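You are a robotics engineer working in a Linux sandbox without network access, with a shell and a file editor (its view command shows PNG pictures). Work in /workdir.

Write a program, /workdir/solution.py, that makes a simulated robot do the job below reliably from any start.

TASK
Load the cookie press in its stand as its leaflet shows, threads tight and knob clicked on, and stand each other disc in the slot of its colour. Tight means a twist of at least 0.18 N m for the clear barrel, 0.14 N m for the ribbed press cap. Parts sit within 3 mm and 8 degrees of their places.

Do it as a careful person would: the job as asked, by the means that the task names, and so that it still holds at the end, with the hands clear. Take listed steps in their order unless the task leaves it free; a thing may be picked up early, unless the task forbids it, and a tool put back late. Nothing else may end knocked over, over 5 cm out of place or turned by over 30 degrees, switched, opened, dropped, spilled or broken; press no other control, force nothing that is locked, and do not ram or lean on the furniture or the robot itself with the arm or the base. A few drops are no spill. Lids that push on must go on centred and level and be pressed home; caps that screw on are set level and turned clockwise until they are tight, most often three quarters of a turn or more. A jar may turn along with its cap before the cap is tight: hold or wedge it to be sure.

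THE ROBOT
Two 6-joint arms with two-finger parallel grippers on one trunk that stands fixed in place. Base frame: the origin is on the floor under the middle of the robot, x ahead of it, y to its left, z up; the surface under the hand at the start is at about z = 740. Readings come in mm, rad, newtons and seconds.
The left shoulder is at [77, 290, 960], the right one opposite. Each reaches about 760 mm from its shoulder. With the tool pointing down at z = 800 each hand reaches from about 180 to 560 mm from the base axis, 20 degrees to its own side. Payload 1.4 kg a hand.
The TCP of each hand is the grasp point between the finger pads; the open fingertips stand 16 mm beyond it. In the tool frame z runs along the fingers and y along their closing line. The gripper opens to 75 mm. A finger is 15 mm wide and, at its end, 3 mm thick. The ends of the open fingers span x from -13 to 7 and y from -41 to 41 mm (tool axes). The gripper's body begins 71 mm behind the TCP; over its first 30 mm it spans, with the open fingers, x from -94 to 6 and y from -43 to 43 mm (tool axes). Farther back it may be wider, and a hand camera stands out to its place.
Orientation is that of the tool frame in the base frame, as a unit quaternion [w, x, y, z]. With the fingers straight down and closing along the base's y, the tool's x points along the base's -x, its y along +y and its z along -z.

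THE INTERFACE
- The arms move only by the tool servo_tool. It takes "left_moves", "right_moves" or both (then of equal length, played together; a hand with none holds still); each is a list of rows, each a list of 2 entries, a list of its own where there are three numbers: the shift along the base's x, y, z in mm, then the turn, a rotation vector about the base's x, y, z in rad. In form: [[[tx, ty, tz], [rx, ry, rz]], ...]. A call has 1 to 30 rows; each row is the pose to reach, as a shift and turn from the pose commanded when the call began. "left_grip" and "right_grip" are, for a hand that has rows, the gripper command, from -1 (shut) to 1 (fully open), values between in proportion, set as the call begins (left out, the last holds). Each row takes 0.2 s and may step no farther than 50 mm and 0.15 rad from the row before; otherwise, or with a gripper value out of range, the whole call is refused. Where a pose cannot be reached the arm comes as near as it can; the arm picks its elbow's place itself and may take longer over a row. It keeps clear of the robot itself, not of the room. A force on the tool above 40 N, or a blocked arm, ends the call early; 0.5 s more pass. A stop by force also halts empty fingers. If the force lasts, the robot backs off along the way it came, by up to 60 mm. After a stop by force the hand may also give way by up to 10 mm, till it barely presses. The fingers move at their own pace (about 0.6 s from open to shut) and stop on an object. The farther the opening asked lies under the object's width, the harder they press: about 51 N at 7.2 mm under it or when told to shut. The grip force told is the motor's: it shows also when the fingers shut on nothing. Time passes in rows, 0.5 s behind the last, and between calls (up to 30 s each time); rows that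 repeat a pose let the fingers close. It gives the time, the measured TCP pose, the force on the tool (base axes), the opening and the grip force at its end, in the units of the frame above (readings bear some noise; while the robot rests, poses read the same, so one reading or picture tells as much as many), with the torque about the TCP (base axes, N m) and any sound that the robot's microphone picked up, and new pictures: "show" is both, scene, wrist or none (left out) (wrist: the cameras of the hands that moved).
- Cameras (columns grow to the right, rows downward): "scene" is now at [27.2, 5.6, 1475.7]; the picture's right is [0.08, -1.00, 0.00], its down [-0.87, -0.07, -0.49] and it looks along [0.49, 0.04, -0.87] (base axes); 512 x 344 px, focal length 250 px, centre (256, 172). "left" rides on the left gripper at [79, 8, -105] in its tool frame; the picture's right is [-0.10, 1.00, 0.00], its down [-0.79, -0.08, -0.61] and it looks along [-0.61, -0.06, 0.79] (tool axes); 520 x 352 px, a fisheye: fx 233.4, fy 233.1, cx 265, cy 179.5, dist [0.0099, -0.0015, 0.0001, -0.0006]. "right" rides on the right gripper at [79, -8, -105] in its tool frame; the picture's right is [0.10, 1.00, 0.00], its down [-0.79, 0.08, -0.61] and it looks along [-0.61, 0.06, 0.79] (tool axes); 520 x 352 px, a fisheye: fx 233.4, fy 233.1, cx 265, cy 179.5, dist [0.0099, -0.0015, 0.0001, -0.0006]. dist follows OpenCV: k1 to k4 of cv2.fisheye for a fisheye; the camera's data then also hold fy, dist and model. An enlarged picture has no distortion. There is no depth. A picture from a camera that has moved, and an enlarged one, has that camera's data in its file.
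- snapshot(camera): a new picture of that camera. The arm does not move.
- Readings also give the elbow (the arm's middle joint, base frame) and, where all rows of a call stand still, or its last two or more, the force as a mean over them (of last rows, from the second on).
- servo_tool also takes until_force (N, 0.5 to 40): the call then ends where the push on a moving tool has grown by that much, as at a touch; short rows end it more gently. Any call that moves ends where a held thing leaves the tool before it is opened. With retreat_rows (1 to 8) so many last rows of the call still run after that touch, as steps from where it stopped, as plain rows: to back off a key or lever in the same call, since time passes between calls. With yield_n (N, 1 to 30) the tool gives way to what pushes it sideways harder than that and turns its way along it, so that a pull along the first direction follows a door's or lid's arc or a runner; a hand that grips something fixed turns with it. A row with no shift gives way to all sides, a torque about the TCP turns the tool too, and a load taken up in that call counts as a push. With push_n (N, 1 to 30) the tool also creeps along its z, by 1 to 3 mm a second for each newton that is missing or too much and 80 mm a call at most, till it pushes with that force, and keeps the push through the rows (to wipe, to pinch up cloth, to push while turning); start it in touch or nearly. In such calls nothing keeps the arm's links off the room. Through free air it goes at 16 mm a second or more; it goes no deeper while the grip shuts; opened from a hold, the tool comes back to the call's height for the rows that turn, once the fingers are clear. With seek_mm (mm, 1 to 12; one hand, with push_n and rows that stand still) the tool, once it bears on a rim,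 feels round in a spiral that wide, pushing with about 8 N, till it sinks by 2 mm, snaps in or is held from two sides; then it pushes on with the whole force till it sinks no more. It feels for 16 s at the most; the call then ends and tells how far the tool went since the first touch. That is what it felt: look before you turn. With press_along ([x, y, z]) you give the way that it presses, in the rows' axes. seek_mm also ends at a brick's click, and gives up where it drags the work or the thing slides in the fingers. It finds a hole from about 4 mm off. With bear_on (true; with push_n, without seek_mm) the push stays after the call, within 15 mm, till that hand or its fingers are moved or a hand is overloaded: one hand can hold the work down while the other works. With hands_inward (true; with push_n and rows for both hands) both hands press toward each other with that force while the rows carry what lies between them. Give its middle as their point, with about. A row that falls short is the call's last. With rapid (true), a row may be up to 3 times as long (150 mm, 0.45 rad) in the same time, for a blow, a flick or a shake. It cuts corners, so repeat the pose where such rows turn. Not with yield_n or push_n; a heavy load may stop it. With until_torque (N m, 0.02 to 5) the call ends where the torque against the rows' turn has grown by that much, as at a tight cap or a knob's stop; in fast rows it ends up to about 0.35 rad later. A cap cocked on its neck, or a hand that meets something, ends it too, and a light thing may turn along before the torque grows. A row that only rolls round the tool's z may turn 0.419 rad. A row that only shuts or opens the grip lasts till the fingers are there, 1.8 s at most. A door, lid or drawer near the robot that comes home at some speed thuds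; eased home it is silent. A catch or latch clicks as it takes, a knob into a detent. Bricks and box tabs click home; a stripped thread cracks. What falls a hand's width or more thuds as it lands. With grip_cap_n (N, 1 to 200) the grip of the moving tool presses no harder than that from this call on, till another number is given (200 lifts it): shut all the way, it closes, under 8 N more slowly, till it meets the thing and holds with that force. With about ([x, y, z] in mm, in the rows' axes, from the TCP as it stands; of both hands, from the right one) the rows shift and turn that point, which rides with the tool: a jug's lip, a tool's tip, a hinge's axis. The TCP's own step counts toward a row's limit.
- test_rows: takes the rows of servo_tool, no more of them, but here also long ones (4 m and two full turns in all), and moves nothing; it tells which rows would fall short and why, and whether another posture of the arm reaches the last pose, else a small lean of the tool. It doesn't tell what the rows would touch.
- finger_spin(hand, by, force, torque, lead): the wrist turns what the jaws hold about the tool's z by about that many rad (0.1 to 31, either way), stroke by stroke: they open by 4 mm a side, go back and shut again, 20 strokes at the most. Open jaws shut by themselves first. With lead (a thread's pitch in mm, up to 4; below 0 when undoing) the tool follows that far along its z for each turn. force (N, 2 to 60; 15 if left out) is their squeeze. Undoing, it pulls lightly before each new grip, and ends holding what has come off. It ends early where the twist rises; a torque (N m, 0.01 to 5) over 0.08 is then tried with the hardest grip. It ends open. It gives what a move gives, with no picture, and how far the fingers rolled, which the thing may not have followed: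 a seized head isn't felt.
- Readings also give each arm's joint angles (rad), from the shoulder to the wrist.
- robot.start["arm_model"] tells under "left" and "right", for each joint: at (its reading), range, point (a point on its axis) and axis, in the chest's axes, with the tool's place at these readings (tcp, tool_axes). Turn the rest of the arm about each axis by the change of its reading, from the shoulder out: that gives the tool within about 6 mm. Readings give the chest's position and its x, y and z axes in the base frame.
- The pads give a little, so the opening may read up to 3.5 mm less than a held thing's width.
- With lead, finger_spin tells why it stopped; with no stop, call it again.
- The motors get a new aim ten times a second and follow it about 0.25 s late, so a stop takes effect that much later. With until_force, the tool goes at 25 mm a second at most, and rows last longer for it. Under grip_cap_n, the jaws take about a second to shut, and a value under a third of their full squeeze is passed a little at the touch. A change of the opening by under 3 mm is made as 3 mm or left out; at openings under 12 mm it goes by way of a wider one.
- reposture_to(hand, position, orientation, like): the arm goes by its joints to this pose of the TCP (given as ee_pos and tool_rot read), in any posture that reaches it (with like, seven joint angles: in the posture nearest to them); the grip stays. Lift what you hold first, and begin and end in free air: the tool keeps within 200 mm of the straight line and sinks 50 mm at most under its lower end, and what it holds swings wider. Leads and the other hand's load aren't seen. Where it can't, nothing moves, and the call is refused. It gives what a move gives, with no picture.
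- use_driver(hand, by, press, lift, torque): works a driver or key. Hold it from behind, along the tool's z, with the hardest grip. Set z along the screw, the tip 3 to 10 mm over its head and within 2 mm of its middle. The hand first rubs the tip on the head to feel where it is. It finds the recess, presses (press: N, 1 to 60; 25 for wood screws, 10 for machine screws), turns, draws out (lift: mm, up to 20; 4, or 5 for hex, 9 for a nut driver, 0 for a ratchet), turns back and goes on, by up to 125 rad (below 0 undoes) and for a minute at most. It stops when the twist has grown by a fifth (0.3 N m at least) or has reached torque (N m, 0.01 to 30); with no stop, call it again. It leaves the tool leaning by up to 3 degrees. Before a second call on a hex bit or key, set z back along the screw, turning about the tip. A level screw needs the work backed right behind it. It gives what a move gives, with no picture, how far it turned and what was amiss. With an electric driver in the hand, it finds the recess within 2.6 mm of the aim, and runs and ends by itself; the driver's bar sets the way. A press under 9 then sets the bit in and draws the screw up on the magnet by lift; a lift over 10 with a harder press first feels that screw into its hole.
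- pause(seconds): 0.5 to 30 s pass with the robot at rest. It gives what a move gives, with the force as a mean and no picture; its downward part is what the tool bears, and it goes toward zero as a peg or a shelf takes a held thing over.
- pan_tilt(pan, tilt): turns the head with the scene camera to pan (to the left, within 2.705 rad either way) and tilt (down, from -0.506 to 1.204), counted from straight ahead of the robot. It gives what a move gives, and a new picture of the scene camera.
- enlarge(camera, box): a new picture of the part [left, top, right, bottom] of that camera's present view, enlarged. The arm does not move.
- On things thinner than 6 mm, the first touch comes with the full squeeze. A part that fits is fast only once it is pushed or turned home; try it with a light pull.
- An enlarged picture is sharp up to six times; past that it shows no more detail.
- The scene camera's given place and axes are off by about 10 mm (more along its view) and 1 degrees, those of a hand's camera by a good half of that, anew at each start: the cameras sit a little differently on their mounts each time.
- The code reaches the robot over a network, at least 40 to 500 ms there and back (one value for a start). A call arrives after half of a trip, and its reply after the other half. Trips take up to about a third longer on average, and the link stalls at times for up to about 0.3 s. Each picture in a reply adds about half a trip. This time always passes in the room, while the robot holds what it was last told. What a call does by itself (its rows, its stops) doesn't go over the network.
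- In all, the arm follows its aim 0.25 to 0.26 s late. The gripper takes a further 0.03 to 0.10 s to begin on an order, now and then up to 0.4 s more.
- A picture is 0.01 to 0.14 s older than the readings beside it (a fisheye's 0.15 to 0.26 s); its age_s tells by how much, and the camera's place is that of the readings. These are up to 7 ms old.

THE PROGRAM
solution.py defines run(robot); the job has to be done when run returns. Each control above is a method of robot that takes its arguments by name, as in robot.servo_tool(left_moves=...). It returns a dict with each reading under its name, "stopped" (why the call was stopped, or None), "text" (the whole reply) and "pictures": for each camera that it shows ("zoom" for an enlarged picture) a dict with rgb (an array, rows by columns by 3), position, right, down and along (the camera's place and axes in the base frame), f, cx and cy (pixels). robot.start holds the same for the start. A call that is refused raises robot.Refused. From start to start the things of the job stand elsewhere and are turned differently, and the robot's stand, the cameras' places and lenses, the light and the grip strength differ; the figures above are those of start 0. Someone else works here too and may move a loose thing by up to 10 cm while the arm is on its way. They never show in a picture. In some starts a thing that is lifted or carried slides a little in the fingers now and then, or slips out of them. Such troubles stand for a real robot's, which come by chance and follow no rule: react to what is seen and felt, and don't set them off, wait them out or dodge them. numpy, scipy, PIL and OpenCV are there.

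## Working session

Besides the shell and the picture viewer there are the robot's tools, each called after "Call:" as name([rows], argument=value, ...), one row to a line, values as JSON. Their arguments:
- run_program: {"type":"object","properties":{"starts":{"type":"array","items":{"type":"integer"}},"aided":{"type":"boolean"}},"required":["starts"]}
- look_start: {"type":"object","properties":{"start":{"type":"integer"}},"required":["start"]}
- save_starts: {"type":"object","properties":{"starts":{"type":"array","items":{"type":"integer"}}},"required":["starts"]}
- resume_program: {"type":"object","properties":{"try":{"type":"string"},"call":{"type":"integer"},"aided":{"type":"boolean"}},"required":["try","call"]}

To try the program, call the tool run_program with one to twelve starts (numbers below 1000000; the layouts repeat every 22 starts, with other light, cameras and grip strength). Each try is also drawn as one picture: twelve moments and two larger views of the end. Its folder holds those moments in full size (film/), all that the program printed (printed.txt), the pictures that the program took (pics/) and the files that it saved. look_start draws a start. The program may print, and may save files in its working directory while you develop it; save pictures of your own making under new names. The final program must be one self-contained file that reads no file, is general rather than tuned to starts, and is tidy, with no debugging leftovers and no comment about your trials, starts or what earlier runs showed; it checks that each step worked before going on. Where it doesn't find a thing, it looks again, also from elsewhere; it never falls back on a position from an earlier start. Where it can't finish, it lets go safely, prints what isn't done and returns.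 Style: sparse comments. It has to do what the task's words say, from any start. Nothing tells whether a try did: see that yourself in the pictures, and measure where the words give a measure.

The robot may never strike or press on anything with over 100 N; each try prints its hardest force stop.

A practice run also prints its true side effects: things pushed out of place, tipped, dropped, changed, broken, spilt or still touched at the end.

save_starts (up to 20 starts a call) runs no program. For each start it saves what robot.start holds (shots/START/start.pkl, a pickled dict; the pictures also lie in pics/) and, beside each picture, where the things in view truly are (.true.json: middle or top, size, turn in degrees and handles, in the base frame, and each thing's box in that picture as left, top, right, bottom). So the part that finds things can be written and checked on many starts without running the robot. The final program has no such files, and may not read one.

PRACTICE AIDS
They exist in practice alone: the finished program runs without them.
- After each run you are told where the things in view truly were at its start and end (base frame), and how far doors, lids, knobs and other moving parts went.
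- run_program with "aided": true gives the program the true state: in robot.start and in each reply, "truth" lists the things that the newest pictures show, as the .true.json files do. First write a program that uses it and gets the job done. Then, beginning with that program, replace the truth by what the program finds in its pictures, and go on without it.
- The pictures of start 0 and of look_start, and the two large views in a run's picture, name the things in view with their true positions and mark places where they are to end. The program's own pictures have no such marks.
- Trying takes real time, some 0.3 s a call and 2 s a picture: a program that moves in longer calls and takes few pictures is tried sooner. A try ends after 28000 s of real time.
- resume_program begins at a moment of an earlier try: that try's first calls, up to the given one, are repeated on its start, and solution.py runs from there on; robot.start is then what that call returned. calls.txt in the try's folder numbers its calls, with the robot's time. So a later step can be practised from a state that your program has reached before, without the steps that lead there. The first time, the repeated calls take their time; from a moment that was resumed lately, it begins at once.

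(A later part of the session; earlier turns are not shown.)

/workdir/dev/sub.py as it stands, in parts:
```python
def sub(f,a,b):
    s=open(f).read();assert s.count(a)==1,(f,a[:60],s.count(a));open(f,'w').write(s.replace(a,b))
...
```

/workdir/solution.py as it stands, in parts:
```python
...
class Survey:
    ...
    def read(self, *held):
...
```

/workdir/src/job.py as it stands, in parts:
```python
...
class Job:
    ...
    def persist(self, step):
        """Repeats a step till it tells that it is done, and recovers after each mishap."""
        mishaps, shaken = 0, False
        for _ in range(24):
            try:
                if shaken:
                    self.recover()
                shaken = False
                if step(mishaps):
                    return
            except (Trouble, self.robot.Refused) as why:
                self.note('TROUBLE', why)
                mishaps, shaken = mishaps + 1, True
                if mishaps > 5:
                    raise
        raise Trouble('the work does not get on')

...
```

```bash
cd /workdir && . dev/env && python3 - <<'E'
from sub import sub
sub('src/job.py','for _ in range(24):\n            try:','for _ in range(32):\n            try:')
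sub('src/job.py','if mishaps > 5:','if mishaps > 7:')
E
python3 dev/build.py; sed -n 1,700p solution.py | cut -c1-200 | head -c 29500
```

```text
twice: set()
unused: []
long lines: 0 lines: 2629
"""Loads the cookie press in its stand and stands the spare discs in the slots of their colours.

Everything is found by fitting known shapes to the pictures. The same sightings tell the errors of the soft
arms, so that parts are steered into their seats by sight. Lengths are in mm, poses are 4 x 4 matrices.
"""
from contextlib import suppress
from copy import copy
from functools import lru_cache
from itertools import product

import cv2
import numpy as np
from scipy.optimize import linear_sum_assignment
from scipy.spatial import ConvexHull, cKDTree
from scipy.spatial.transform import Rotation


# ---- Poses and kinematics

UP = np.array([0.0, 0.0, 1.0])
DOWN = np.diag([-1.0, 1.0, -1.0])


def rot(v):
    return Rotation.from_rotvec(v).as_matrix()


def rotvec(R):
    return Rotation.from_matrix(R).as_rotvec()


def pose(p=(0, 0, 0), R=None):
    T = np.eye(4)
    T[:3, 3] = p
    if R is not None:
        T[:3, :3] = R
    return T


def inv(T):
    return pose(-T[:3, :3].T @ T[:3, 3], T[:3, :3].T)


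def apply(T, P):
    return np.asarray(P, float) @ T[:3, :3].T + T[:3, 3]


def rx(a):
    c, s = np.cos(a), np.sin(a)
    return np.array([[1, 0, 0], [0, c, -s], [0, s, c]])


def ry(a):
    c, s = np.cos(a), np.sin(a)
    return np.array([[c, 0, s], [0, 1, 0], [-s, 0, c]])


def rz(a):
    c, s = np.cos(a), np.sin(a)
    return np.array([[c, -s, 0], [s, c, 0], [0, 0, 1]])


def hand(yaw, tilt):
    return rz(np.radians(yaw)) @ ry(-np.radians(tilt)) @ DOWN


UPPER, FORE, WRIST = 264.0, np.hypot(245, 60), 74.0
BEND = np.arctan2(60, 245)
TCP = np.array([44.0, 0.0, 166.3])
SH = {'left': np.array([60., 300, 960]), 'right': np.array([60., -300, 960])}


def fk(side, q):
    """q: swing, shoulder, elbow, pitch, yaw, roll; all zero with upper arm upright, forearm level, tool down."""
    R = rz(q[0])
    p = SH[side] + R @ [20, 0, 0]
    pts, axes = [SH[side], p], [UP, R[:, 1]]
    for a, link in zip(q[1:4], ([0, 0, UPPER], [245, 0, 60], [0, 0, -WRIST])):
        R = R @ ry(a)
        p = p + R @ link
        pts.append(p)
        axes.append(R[:, 1])
    axes[4] = R[:, 0]
    R = R @ rx(q[4])
    pts.append(p)
    axes.append(R[:, 2])
    R = R @ rz(q[5]) @ DOWN
    return pose(p + R @ TCP, R), np.array(pts), np.array(axes)


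def ik(side, T, slack=0.0):
    """Joint angles for a pose, drawn in to keep some slack in the elbow, and the reach left over in mm."""
    R = T[:3, :3]
    w = T[:3, 3] - R @ TCP - SH[side]
    q0 = np.arctan2(w[1], w[0])
    M = rz(-q0) @ R @ DOWN
    q4 = -np.arcsin(np.clip(M[1, 2], -1, 1))
    pitch = np.arctan2(M[0, 2], M[2, 2])
    q5 = np.arctan2(M[1, 0], M[1, 1])
    r = np.hypot(w[0], w[1]) - 20 + WRIST * np.sin(pitch)
    h = w[2] + WRIST * np.cos(pitch)
    d = min(np.hypot(r, h), UPPER + FORE - slack)
    inner = np.arccos(np.clip((UPPER**2 + FORE**2 - d * d) / (2 * UPPER * FORE), -1, 1))
    q1 = np.arctan2(r, h) - np.arccos(np.clip((UPPER**2 + d * d - FORE**2) / (2 * UPPER * d), -1, 1))
    q2 = np.pi / 2 + BEND - inner
    return np.array([q0, q1, q2, pitch - q1 - q2, q4, q5]), UPPER + FORE - np.hypot(r, h)


# ---- Cameras

class View:
    """A picture with its lens; T is the camera's pose in whatever frame the caller works in."""

    def __init__(self, pic, T=None):
        self.rgb = np.asarray(pic['rgb'])
        self.f, self.fy = pic['f'], pic.get('fy', pic['f'])
        self.c = np.array([pic['cx'], pic['cy']]) - 0.5
        self.k = pic['dist'] if pic.get('model') == 'fisheye' else None
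        u, _, vt = np.linalg.svd(np.array([pic['right'], pic['down'], pic['along']]).T)
        self.T = pose(pic['position'], u @ vt) if T is None else T
        self.h, self.w = self.rgb.shape[:2]

    def reduced(self, k):
        small = copy(self)
        small.rgb, small.blurred = cv2.resize(self.rgb, None, fx=k, fy=k, interpolation=cv2.INTER_AREA), {}
        small.f, small.fy, small.c, (small.h, small.w) = k * self.f, k * self.fy, k * (self.c + 0.5) - 0.5, small.rgb.shape[:2]
        return small

    def lens(self, P):
        x, y, z = P[..., 0], P[..., 1], P[..., 2]
        if self.k is None:
            s = 1 / np.maximum(z, 1.0)
        else:
            r = np.hypot(x, y) + 1e-9
            t = np.arctan2(r, z)
            s = t * (1 + np.polyval([*self.k[::-1], 0], t * t)) / r
        return np.stack([self.f * s * x, self.fy * s * y], -1) + self.c

    def px(self, P):
        return self.lens(apply(inv(self.T), P))

    def rays(self, uv):
        m = (np.asarray(uv, float) - self.c) / [self.f, self.fy]
        if self.k is None:
            d = np.concatenate([m, np.ones_like(m[..., :1])], -1)
        else:
            r = np.linalg.norm(m, axis=-1, keepdims=True) + 1e-9
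            t = r
            for _ in range(4):
                t = r / (1 + np.polyval([*self.k[::-1], 0], t * t))
            d = np.concatenate([m / r * np.sin(t), np.cos(t)], -1)
        return d / np.linalg.norm(d, axis=-1, keepdims=True) @ self.T[:3, :3].T

    def hit(self, uv, z):
        d = self.rays(uv)
        return self.T[:3, 3] + d * ((z - self.T[2, 3]) / d[..., 2:])


# ---- Fitting edges to pictures

# colour directions in which the inner side of an edge stands out
BRIGHT = np.array([1, 1, 1]) / 1.7
DARK = -BRIGHT
RED = np.array([1, -2, 1]) / 2.0
GREEN = -RED
WARM = np.array([1, 0, -1]) / 1.2
COOL = -WARM
ANY = np.zeros(3)


def edge(P, along, out, colour, weight=1.0):
    """Rows of: point, tangent, outward direction, colour direction, weight."""
    P = np.atleast_2d(P)
    return np.hstack([P] + [np.broadcast_to(np.asarray(a, float), (len(P), k))
                            for a, k in ((along, 3), (out, 3), (colour, 3), (weight, 1))])


def line(a, b, out, colour, n=8, weight=1.0):
    a, b = np.asarray(a, float), np.asarray(b, float)
    t = np.linspace(0.08, 0.92, n)[:, None]
    return edge(a + t * (b - a), (b - a) / np.linalg.norm(b - a), out, colour, weight)


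def outline(corners, colour, n=8, weight=1.0):
    c = np.asarray(corners, float)
    return np.vstack([line(a, b, np.cross(b - a, UP) / np.linalg.norm(b - a), colour, n, weight)
                      for a, b in zip(c, np.roll(c, -1, 0))])


def spokes(n, start=0.0):
    a = start + np.arange(n) * 2 * np.pi / n
    return np.stack([np.cos(a), np.sin(a), 0 * a], 1)


def circle(r, z, colour, n=48, at=(0, 0), weight=1.0):
    u = spokes(n)
    return edge(r * u + [*at, z], np.cross(UP, u), u, colour, weight)


def hexagon(flats, z, at=(0, 0)):
    return spokes(6, np.pi / 6) * flats / np.sqrt(3) + [*at, z]


def flanks(r, z0, z1, eye, colour, n):
    """The two outlines of an upright cylinder as seen from eye."""
    d = max(np.hypot(*eye[:2]), r * 1.001)
    rows = []
    for s in (-1, 1):
        u = spokes(1, np.arctan2(eye[1], eye[0]) + s * np.arccos(r / d))[0]
        rows.append(line(r * u + z0 * UP, r * u + z1 * UP, u, colour, n))
    return np.vstack(rows)


def moved(T, E):
    R = T[:3, :3]
    return np.hstack([apply(T, E[:, :3]), E[:, 3:6] @ R.T, E[:, 6:9] @ R.T, E[:, 9:]])


def solid(points):
    return np.unique(ConvexHull(points).equations.round(5), axis=0)


def prism(corners, z0, z1):
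    return solid(np.array([[c[0], c[1], z] for c in corners for z in (z0, z1)]))


def drum(r, z0, z1):
    return prism(spokes(20) * r, z0, z1)


def placed(T, solids):
    return [s @ inv(T) for s in solids]


def hidden(P, eye, solids):
    out = np.zeros(len(P), bool)
    for s in solids:
        a = s[:, :3] @ eye + s[:, 3]
        b = (P - eye) @ s[:, :3].T
        t = -a / np.where(np.abs(b) < 1e-9, 1e-9, b)
        enter = np.where(b < 0, t, 0).max(1)
        leave = np.where(b >= 0, t, 1).min(1)
        out |= np.maximum(enter, 0) < np.minimum(leave, 1)
    return out


def in_picture(view, T, E, blocks):
    """The edges of a part at T that the view can see, with their pixels and pixel normals."""
    eye = view.T[:3, 3]
    C = inv(view.T) @ T
    Pc = apply(C, E[:, :3])
    uv = view.lens(Pc)
    ok = (uv > 3).all(1) & (uv < [view.w - 4, view.h - 4]).all(1) & (Pc[:, 2] > 0.5 * np.linalg.norm(Pc, axis=1))
    ok[ok] = ~hidden(apply(T, E[ok, :3]), eye, blocks)
    E, Pc, uv = E[ok], Pc[ok], uv[ok]
    d = view.lens(Pc + 0.2 * E[:, 3:6] @ C[:3, :3].T) - uv
    n = np.stack([d[:, 1], -d[:, 0]], 1) / (np.linalg.norm(d, axis=1, keepdims=True) + 1e-9)
    n *= np.sign(((view.lens(Pc + 0.2 * E[:, 6:9] @ C[:3, :3].T) - uv) * n).sum(1, keepdims=True) + 1e-12)
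    return E, uv, n


def smooth(view, sigma, evened=False):
    """The blurred picture; evened, an edge in the shade counts nearly as much as in the light."""
    key = round(sigma, 1), evened
    store = view.__dict__.setdefault('blurred', {})
    if key not in store:
        image = cv2.GaussianBlur(view.rgb.astype(np.float32), (0, 0), key[0])
        store[key] = 22 * np.sqrt(image + 6) if evened else image
    return store[key]


def sample(image, uv):
    flat = uv.reshape(-1, 2).astype(np.float32)
    pad = -len(flat) % 256
    grid = np.vstack([flat, np.zeros((pad, 2), np.float32)]).reshape(-1, 256, 2)
    got = cv2.remap(image, grid, None, cv2.INTER_LINEAR, borderMode=cv2.BORDER_REPLICATE)
    return got.reshape(len(flat) + pad, -1)[:len(flat)].reshape(*uv.shape[:-1], -1)


def contrast(step, colour):
    """How well a colour step, inside less outside, suits each edge."""
    free = ~colour.any(-1)
    return np.where(free, np.linalg.norm(step, axis=-1) * 0.7, (step * colour).sum(-1))


def match(view, E, uv, n, reach):
    """Offset in pixels along each normal to the likeliest edge, and that edge's strength."""
    half = 3 if view.f > 600 else 2
    s = np.arange(-2 * np.ceil(reach) - half - 1, 2 * np.ceil(reach) + half + 2) / 2
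    profile = sample(smooth(view, 0.3 * half if reach < 6 else 1.2, True), uv[:, None] + s[:, None] * n[:, None])
    g = contrast(profile[:, :-2 * half] - profile[:, 2 * half:], E[:, None, 9:12])
    s = s[half:-half]
    peak = (g[:, 1:-1] >= g[:, :-2]) & (g[:, 1:-1] > g[:, 2:])
    merit = np.where(peak, np.sqrt(np.maximum(g[:, 1:-1], 0)) * np.exp(-(s[1:-1] / reach)**2), 0)
    k = merit.argmax(1) + 1
    a, b, c = (g[np.arange(len(g)), k + j] for j in (-1, 0, 1))
    shift = np.clip(0.5 * (a - c) / np.minimum(a - 2 * b + c, -1e-6), -1, 1)
    return s[k] + 0.5 * shift, np.where(merit.max(1) > 0, b, 0)


def nudge(T, x):
    """T shifted by x[:3] and turned by x[3:] about its own origin, both in the outer frame."""
    return pose(T[:3, 3] + x[:3], rot(x[3:]) @ T[:3, :3])


def between(A, B):
    return np.r_[B[:3, 3] - A[:3, 3], rotvec(B[:3, :3] @ A[:3, :3].T)]


def spread(xy, z, tilt, yaw):
    return np.diag(np.array([xy, xy, z, *np.radians([tilt, tilt, yaw])])**2)


class Fix:
    """A fitted pose with its covariance, and the share and number of the edge points that bear it out."""

    def __init__(self, T, cov, support=0.0, count=0):
        self.T, self.cov, self.support, self.count = T, cov, support, count


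def visible(shape, view, T, blocks):
    eye = apply(inv(T), view.T[:3, 3])
    E = shape.edges(eye)
    E = E[E[:, 12] > 0]
    return in_picture(view, T, E[~hidden(E[:, :3], eye, shape.solids)], blocks)


def refine(shape, views, T, prior, blocks=(), reaches=(4, 2.5, 1.5, 1.0, 0.6, 0.6), guess=None, plain=False):
    """Fits a part's edges to pictures. reaches are search widths in mm; prior is the covariance about guess."""
    guess = T if guess is None else guess
    info0 = np.linalg.inv(prior)
    fix = Fix(T, prior)
    for reach in reaches:
        J, r, w, scale = [], [], [], []
        for v in views:
            E, uv, n = visible(shape, v, T, blocks)
            if len(E) < 4:
                continue
            P = apply(T, E[:, :3])
            per_mm = v.f / np.median(np.linalg.norm(P - v.T[:3, 3], axis=1))
            width = max(reach * per_mm, 1.6)
            if reach < 0.7 or plain:
                E[:, 9:12] = ANY
            off, strength = match(v, E, uv, n, width)
            G = np.stack([((v.px(P + 0.1 * a) - uv) * n).sum(1) * 10 for a in np.eye(3)], 1)
            J.append(np.hstack([G, np.cross(P - T[:3, 3], G)]))
            r.append(off)
            w.append(E[:, 12] * np.clip((strength - 3) / 12, 0, 1))
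            scale.append(np.full(len(E), width * 0.3))
        if not J:
            return fix
        J, r, w, scale = map(np.concatenate, (J, r, w, scale))
        x = np.zeros(6)
        for _ in range(6):
            e = (r - J @ x) / scale
            k = w / (1 + e * e)**2 / scale**2 * 0.25
            info = J.T @ (J * k[:, None]) + info0
            x = np.linalg.solve(info, J.T @ (k * r) + info0 @ between(T, guess))
        T = nudge(T, x)
        good = (np.abs(e) < 1.5) & (w > 0.2)
        fix = Fix(T, np.linalg.inv(info), good.mean(), int(good.sum()))
    return fix


def slide(shape, view, T, radius, blocks=(), keep=3, plain=False):
    """Poses, shifted across the line of sight by up to radius mm, at which the part's edges suit the picture best."""
    E, uv, n = visible(shape, view, T, blocks)
    if len(E) < 8:
        return []
    pick = np.linspace(0, len(E) - 1, min(len(E), 160)).astype(int)
    E, n = E[pick], n[pick]
    P = apply(T, E[:, :3])
    sight = P.mean(0) - view.T[:3, 3]
    depth = np.linalg.norm(sight)
    a = np.cross(sight, view.T[:3, 1])
    a /= np.linalg.norm(a)
    b = np.cross(sight / depth, a)
    step = max(radius / 14, 1.2 * depth / view.f)
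    grid = np.arange(-np.ceil(radius / step), np.ceil(radius / step) + 1) * step
    shifts = grid[:, None, None] * a + grid[None, :, None] * b
    uv = view.px(P + shifts[:, :, None])
    width = step * view.f / depth
    image = smooth(view, 0.6 * width, True)
    g = contrast(sample(image, uv - width * n) - sample(image, uv + width * n), E[:, 9:12] * (not plain))
    score = (np.tanh(g / 30) @ E[:, 12] / E[:, 12].sum()).astype(np.float32)
    tops = np.argwhere(score >= cv2.dilate(score, np.ones((5, 5))))
    tops = sorted(tops, key=lambda i: -score[tuple(i)])[:keep]
    return [(float(score[tuple(i)]), pose(shifts[tuple(i)]) @ T) for i in tops]


# ---- Shapes of the things

BLUE = np.array([-0.3, 0, 1.2])
OLIVE = np.array([-1.4, 2.2, -0.8])


class Shape:
    """Edges and hiding solids of a part, about its upright z axis with the origin in its foot."""

    def __init__(self):
        self.fixed, self.creases, self.walls, self.solids = [], [], [], []

    def crease(self, E, n1, n2, inner=BRIGHT, weight=0.6):
        """An edge between two faces: an outline where only one is seen, a fold where both are."""
        faces = [np.broadcast_to(np.asarray(n, float), (len(E), 3)) for n in (n1, n2)]
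        self.creases.append((E, *faces, inner, weight))

    def rim(self, r, z, colour, side=(1, 0), top=(0, 1), inner=BRIGHT, weight=0.6, n=48):
        u = spokes(n)
        self.crease(circle(r, z, colour, n), u * side[0] + UP * side[1], u * top[0] + UP * top[1], inner, weight)

    def edges(self, eye):
        rows = list(self.fixed) + [flanks(r, z0, z1, eye, c, n) for r, z0, z1, c, n in self.walls]
        for E, n1, n2, inner, weight in self.creases:
            E = E.copy()
            a, b = (((eye - E[:, :3]) * n).sum(1) > 0 for n in (n1, n2))
            E[a != b, 6:9] = (n1 + n2)[a != b]
            E[a & b, 6:9] = (n1 - n2)[a & b]
            E[a & b, 9:12] = inner
            E[:, 12] *= np.where(a & b, weight, a | b)
            rows.append(E)
        return np.vstack(rows)


class Group:
    def __init__(self, members):
        self.members = members
        self.solids = [s for shape, T in members for s in placed(T, shape.solids)]

    def edges(self, eye):
        return np.vstack([moved(T, shape.edges(apply(inv(T), eye))) for shape, T in self.members])


def box_sides(shape, corners, z0, z1, colour, n, weight=0.6, foot=0.5):
    c = np.asarray(corners, float)[:, :2]
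    c = np.c_[c, np.zeros(len(c))]
    normals = np.cross(np.roll(c, -1, 0) - c, UP)
    normals /= np.linalg.norm(normals, axis=1, keepdims=True)
    for i, (a, b) in enumerate(zip(c, np.roll(c, -1, 0))):
        shape.crease(line(a + z1 * UP, b + z1 * UP, normals[i], colour, n), normals[i], UP, BRIGHT, weight)
        if foot:
            shape.crease(line(a + z0 * UP, b + z0 * UP, normals[i], colour, n, foot), normals[i], -UP, BRIGHT, weight)
            shape.crease(line(a + z0 * UP, a + z1 * UP, normals[i], colour, 4), normals[i], normals[i - 1], ANY, 0.3)


def ring_shape(flats=56.5, h=21., bore=24.6, ledge=6.5, hole=19.05):
    s = Shape()
    box_sides(s, hexagon(flats, 0), 0, h, RED, 8, weight=1.0)
    u = spokes(48)
    s.crease(circle(bore, h, ANY), -u, UP, BRIGHT, 1.0)
    s.crease(circle(hole, 0, ANY), -u, -UP, BRIGHT, 1.0)
    s.fixed.append(circle(hole, ledge, ANY, 24, weight=0.3))
    a = spokes(12, np.pi / 6)
    outer = np.where(np.arange(12) % 2, flats / 2, flats / np.sqrt(3))[:, None] * a * 0.985
    inner = a * (bore + 1.2)
    s.solids = [prism([outer[i - 1], outer[i], inner[i], inner[i - 1]], 0.3, h - 0.3) for i in range(12)]
    s.solids += [prism([a * u for a in (hole + 2, bore + 3) for u in spokes(8)[[i - 1, i]]], 0.3, ledge - 0.3) for i in range(8)]
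    return s


def disc_shape(colour, r=24., h=3., c=0.6):
    s = Shape()
    s.rim(r - c, h, colour, (1, 1), weight=0.4)
    s.rim(r, h - c, colour, (1, 0), (1, 1), weight=0)
    s.rim(r, c, colour, (1, 0), (1, -1), weight=0)
    s.rim(r - c, 0, colour, (1, -1), (0, -1), weight=0)
    s.solids = [drum(r - 1.2, 0.4, h - 0.4)]
    return s


def cap_shape(r=29.05, h=17., c=2., hole=6.45, bore=24.2):
    s = Shape()
    s.rim(r - c, h, RED, (1, 1), inner=ANY, weight=0.4)
    s.rim(r, h - c, RED, (1, 0), (1, 1))
    s.rim(r, 0, RED, (1, 0), (0, -1), ANY)
    s.crease(circle(bore, 0, ANY), -spokes(48), -UP, ANY, 1.0)
    s.walls.append((r, 0, h - c, RED, 4))
    s.fixed.append(circle(hole, h, -RED, 16))
    s.solids = [drum(r - 2.5, 0.3, h - 0.5)]
    return s


def knob_shape(r=18.7, z0=14.1, z1=23.0, stem=11.4, hole=4.2):
    s = Shape()
    s.rim(r, z1, DARK, (1, 0), (0.45, 1), weight=0.7)
    s.rim(r, z0, DARK, (1, 0), (0, -1), ANY)
    s.rim(stem, 0, DARK, (1, 0), (0, -1), ANY, n=32)
    s.crease(circle(hole, 0, ANY, 16), -spokes(16), -UP, ANY, 1.0)
    s.walls += [(r, z0, z1, DARK, 4), (stem, 0, z0, DARK, 5)]
    s.solids = [drum(r - 0.4, z0 + 0.3, z1 - 0.3), drum(stem - 0.5, 0.3, z0)]
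    return s


def dough_shape(r=19.5, h=50., c=2.5):
    s = Shape()
    s.rim(r - c, h, OLIVE, (1, 1), weight=0.7)
    s.rim(r, h - c, OLIVE, (1, 0), (1, 1), weight=0.2)
    s.rim(r, c, OLIVE, (1, 0), (1, -1), weight=0)
    s.rim(r - c, 0, OLIVE, (1, -1), (0, -1), ANY)
    s.walls.append((r, c, h - c, OLIVE, 14))
    return s


def piston_shape(r=20., foot=6.6, rod=6., neck=67., tip=4., h=78.):
    s = Shape()
    s.rim(r, foot, BLUE, weight=0.5)
    s.rim(r, 0, BLUE, (1, 0), (0, -1), ANY)
    s.walls += [(r, 0, foot, BLUE, 3), (rod, foot, neck, ANY, 16), (tip, neck + 1, h - 1, ANY, 5)]
    s.rim(rod, neck, ANY, (1, 0), (1, 1), ANY, n=16)
    s.rim(tip, h - 1, ANY, (1, 0), (1, 1), ANY, n=16)
    s.solids = [drum(rod - 0.2, foot, neck - 0.3), drum(tip - 0.2, neck, h - 1.3)]
    return s


def barrel_shape(r=24., bore=21., h=95.):
    s = Shape()
    s.rim(r, h, BLUE, inner=ANY, weight=0.4)
    s.rim(r, 0, BLUE, (1, 0), (0, -1), ANY, 0.4)
    s.fixed += [circle(bore, z, ANY, 32, weight=0.4) for z in (0, h)]
    s.walls += [(r, 10, h - 10, BLUE, 18), (bore, 10, h - 10, BLUE, 10)]
    return s


def barrel_outline(r=24., h=95.):
    """What shows of the clear barrel where it lies on the table."""
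    s = Shape()
    s.rim(r, h, BLUE, weight=0)
    s.rim(r, 0, BLUE, (1, 0), (0, -1), weight=0)
    s.walls.append((r - 1.7, 8, h - 8, BLUE, 18))
    return s


def finger_shape(width, xf=5., xb=-6., zt=15.6, x1=-21.3, z1=1., x2=-49., z2=-34., toe=2.34, t0=2.82, x3=5.1, z3=-11.1, t3=6.54,
                 x4=5.3, t4=15.06, gap=-0.12):
    s = Shape()
    for k in (-1, 1):
        def at(x, t, z):
            return [x, k * (width / 2 + gap + t + toe * (zt - z) / 60), z]
        s.fixed += [line(at(xb, 0, zt), at(x1, 0, z1), [-1, 0, 1], DARK, 10),
                    line(at(x1, 0, z1), at(x2, 0, z2), [-1, 0, 1], DARK, 10),
                    line(at(xf, 0, zt), at(xb, 0, zt), [0, 0, 1], DARK, 6),
                    line(at(xf, 0, zt), at(xf, t0, zt), [0, 0, 1], DARK, 3),
                    line(at(xf, t0, zt), at(x3, t3, z3), [0, k, 0], DARK, 10),
                    line(at(x3, t3, z3), at(x4, t4, -34), [0, k, 0], DARK, 10)]
    return s


def rectangle(a, b, at=(0, 0)):
    return np.array([[-a, -b, 0], [a, -b, 0], [a, b, 0], [-a, b, 0]], float) + [*at, 0]


DECK, SOCKET = 22.0, np.array([-85.05, 0.0, 22.0])
SLOTS = 5.05 + 35.04 * np.arange(4)


def stand_shape():
    s = Shape()
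    s.fixed = [outline(hexagon(68.3, 30, SOCKET[:2]), BRIGHT, 10), outline(hexagon(56.85, 30, SOCKET[:2]), DARK, 10)]
    for x, colour in zip(SLOTS, (WARM, RED, COOL, WARM)):
        s.fixed.append(circle(10.1, DECK, colour, 16, (x, -36)))
        s.fixed += [line([x + 2.6 * k, -22.7, DECK], [x + 2.6 * k, 22.7, DECK], [k, 0, 0], DARK, 6, 0.4)
                    for k in (-1, 1)]
    box_sides(s, rectangle(140, 48), 0, DECK, COOL, 14, weight=0.4, foot=0)
    inner, outer = (hexagon(flats, 0, SOCKET[:2]) for flats in (57.8, 67.4))
    s.solids = [prism([outer[i - 1], outer[i], inner[i], inner[i - 1]], DECK - 1, 29.7) for i in range(6)]
    s.solids.append(prism(rectangle(139, 47), 0, DECK - 0.4))
    return s


def finger_blocks(width):
    """What the hand hides, a little enlarged, in the tool frame."""
    tip = [(7, -1, 17.5), (-8, -1, 17.5), (7, 4.5, 17.5), (-8, 4.5, 17.5)]
    knee = [(7, -0.5, -11), (-33, -0.5, -11), (7, 9, -11), (-33, 9, -11)]
    root = [(8, 0, -72), (-84, 0, -72), (8, 36, -72), (-84, 36, -72)]
    blocks = [solid([(x, k * (width / 2 + t), z) for x, t, z in part])
              for k in (-1, 1) for part in (tip + knee, knee + root)]
    return blocks + [prism(rectangle(55, 85, (-45, 0)), -150, -61)]


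# ---- The arms

TABLE = 740.0
# for each joint: its range, how it yields to a load, how its friction holds it back, and its play
LOW = np.array([-2.3, -1.45, -1.5, -3.05, -1.48, -2.03])
HIGH = np.array([2.3, 2.0, 1.42, -0.06, 1.48, 2.03])
SAG = np.array([0.0, 0.0003, 0.002, 0.009, 0.009, 0.0])
STIFFNESS = np.array([80.0, 80, 80, 10, 10, 10])
DRAG = np.array([0, 1.5, 0, 0, 0, 0]) / 1000
PRESLIDE = np.array([6.0, 4, 4, 5, 4, 6]) / 1000
PLAY = np.array([1.5, 3.0, 3.0, 6.0, 4.0, 4.0]) / 1000
PLAY_SPAN = np.array([0.05, 0.35, 0.35, 0.3, 0.15, 0.1])
JOLT = np.array([1.5, 1.5, 1.5, 3.5, 3.5, 4.0]) / 1000
BACKLASH = 0.0023
WRIST_BEARS = 1.7


class Trouble(Exception):
    """A step didn't come out as it should."""


def gravity(side, q):
    T, points, axes = fk(side, q)
    masses = [(1.0, (points[1] + points[2]) / 2, 2), (0.9, (points[2] + points[3]) / 2, 3), (0.4, points[3], 4),
              (0.35, points[4], 5), (0.75, points[4] + 70 * T[:3, 2], 6)]
    lever = np.array([sum(m * (c - points[j]) for m, c, k in masses if j < k) for j in range(6)])
    return 9.81e-3 * (np.cross(UP, lever) * axes).sum(1)


def jacobian(side, q):
    T, points, axes = fk(side, q)
    return np.vstack([np.cross(axes, T[:3, 3] - points).T, axes.T])


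def pressing(side, q, force):
    """The lead of the joints that presses the tool down; what the wrist can't bear becomes a push outward."""
    J = jacobian(side, q)[:3] / 1000
    down, outward = -force * J[2], np.array([np.cos(q[0]), np.sin(q[0]), 0]) @ J
    excess = max(down[3] - WRIST_BEARS, 0)
    return (down + excess * outward / max(-outward[3], 0.1)) / STIFFNESS


def lifted(T, h):
    return pose(h * UP) @ T


def blend(A, B, t):
    return nudge(A, t * between(A, B))


class Belief:
    """Kalman filter over the errors of both arms and of the head camera, and over the stand's place."""
    ARM = {'left': 0, 'right': 18}
    HEAD, STAND = slice(36, 42), slice(42, 48)

    def __init__(self):
        arm = np.r_[np.radians([1.2, 0.8, 1.2, 2.5, 2.5, 2.5]), PLAY, 1, 1, 1, np.radians([0.4] * 3)]
        self.x = np.zeros(48)
        self.P = np.diag(np.r_[arm, arm, 10, 10, 14, np.radians([1.2] * 3), np.zeros(6)]**2)
        self.stand0 = None

    def stand(self, x=None):
        return nudge(self.stand0, (self.x if x is None else x)[self.STAND])

    def reset_stand(self, T):
        self.stand0 = T
        self.x[self.STAND] = 0
        self.P[self.STAND] = self.P[:, self.STAND] = 0
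        self.P[self.STAND, self.STAND] = spread(30, 0.5, 0.05, 10)

    def loosen_stand(self, mm, degrees):
        self.P[self.STAND, self.STAND] += spread(mm, 0, 0, degrees)

    def travelled(self, side, dq):
        """Play in the joints is forgotten as they move."""
        i = self.ARM[side] + np.arange(6, 12)
        keep = np.exp(-np.abs(dq) / PLAY_SPAN)
        self.x[i] *= keep
        self.P[i] *= keep[:, None]
        self.P[:, i] *= keep
        self.P[i, i] += (1 - keep**2) * PLAY**2

    def touched(self, side):
        """A contact may push the joints through their play."""
        i = self.ARM[side] + np.arange(6, 12)
        self.P[i, i] += JOLT**2

    def sight(self, camera, place, own):
        """Prepares a sighting of a part at place(x), unsure by own. Gives its covariance and the update."""
        x0 = np.r_[self.x, np.zeros(6)]
        P = np.zeros((54, 54))
        P[:48, :48], P[48:, 48:] = self.P, own
        now = camera(x0)

        def linear(x):
            def seen(y):
                return now @ inv(camera(y)) @ nudge(place(y), y[48:])
            T = seen(x)
            return T, np.array([between(T, seen(x + d)) for d in 1e-4 * np.eye(54)]).T * 1e4

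        H0 = linear(x0)[1]
        ray = np.r_[(place(x0) - now)[:3, 3], 0, 0, 0]
        floor = spread(0.1, 0.1, 0.08, 0.05) + np.outer(ray, ray) * (1.5e-5 * np.linalg.norm(ray))**2
        S0 = H0 @ P @ H0.T + floor

        def update(fix):
            x = x0
            for _ in range(3):
                T, H = linear(x)
                S = H @ P @ H.T + floor
                K = P @ H.T @ np.linalg.inv(S)
                x = x0 + K @ (between(T, fix.T) + H @ (x - x0))
            gained = np.linalg.inv(fix.cov) - np.linalg.inv(S0)
            after = P - K @ (S - np.linalg.inv(np.linalg.inv(S) + gained)) @ K.T
            self.x, self.P = x[:48], (after + after.T)[:48, :48] / 2
            return nudge(place(x), x[48:])
        return S0, update


class Arm:
    """One arm, moved and read in true coordinates."""
```

```bash
cd /workdir && grep -n -E "#|print|\.note|\.save|open\(|truth|start [0-9]|trial" solution.py | cut -c1-170; python3 -m pyflakes solution.py 2>&1 | head; python3 -c "import ast;ast.parse(open('solution.py').read())"; cp solution.py dev/solution_051.py
```

```text
18:# ---- Poses and kinematics
109:# ---- Cameras
159:# ---- Fitting edges to pictures
161:# colour directions in which the inner side of an edge stands out
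391:# ---- Shapes of the things
580:# ---- The arms
583:# for each joint: its range, how it yields to a load, how its friction holds it back, and its play
937:# ---- Parts, grips and free space
1179:# the robot keeps the gripper's housing in front of or above this edge of its trunk
1290:# ---- Finding things with the head camera
1292:# ranges of: warmth (0 grey, 1 as the table), pinkness, and brightness against the table
1432:# for each part: its tone, the pieces that show it, and the ways it can rest on the table
1774:            self.note_bystanders(other)
1808:# ---- Planning a carry
1810:# for each part of the press: the height of its seat above the deck, and how far above that it first meets a rim
1813:# parts that are let go above their seat, as the fingers can't follow them in
2000:# ---- The job
2013:    # moving about
2081:    # looking with the hand
2249:    # taking and leaving
2485:    # the job
2629:        print(f'Stopped: {why}. Not done:', ', '.join(p.name for p in job.world.parts.values() if not p.home) or 'nothing')
python3.13: No module named pyflakes
```

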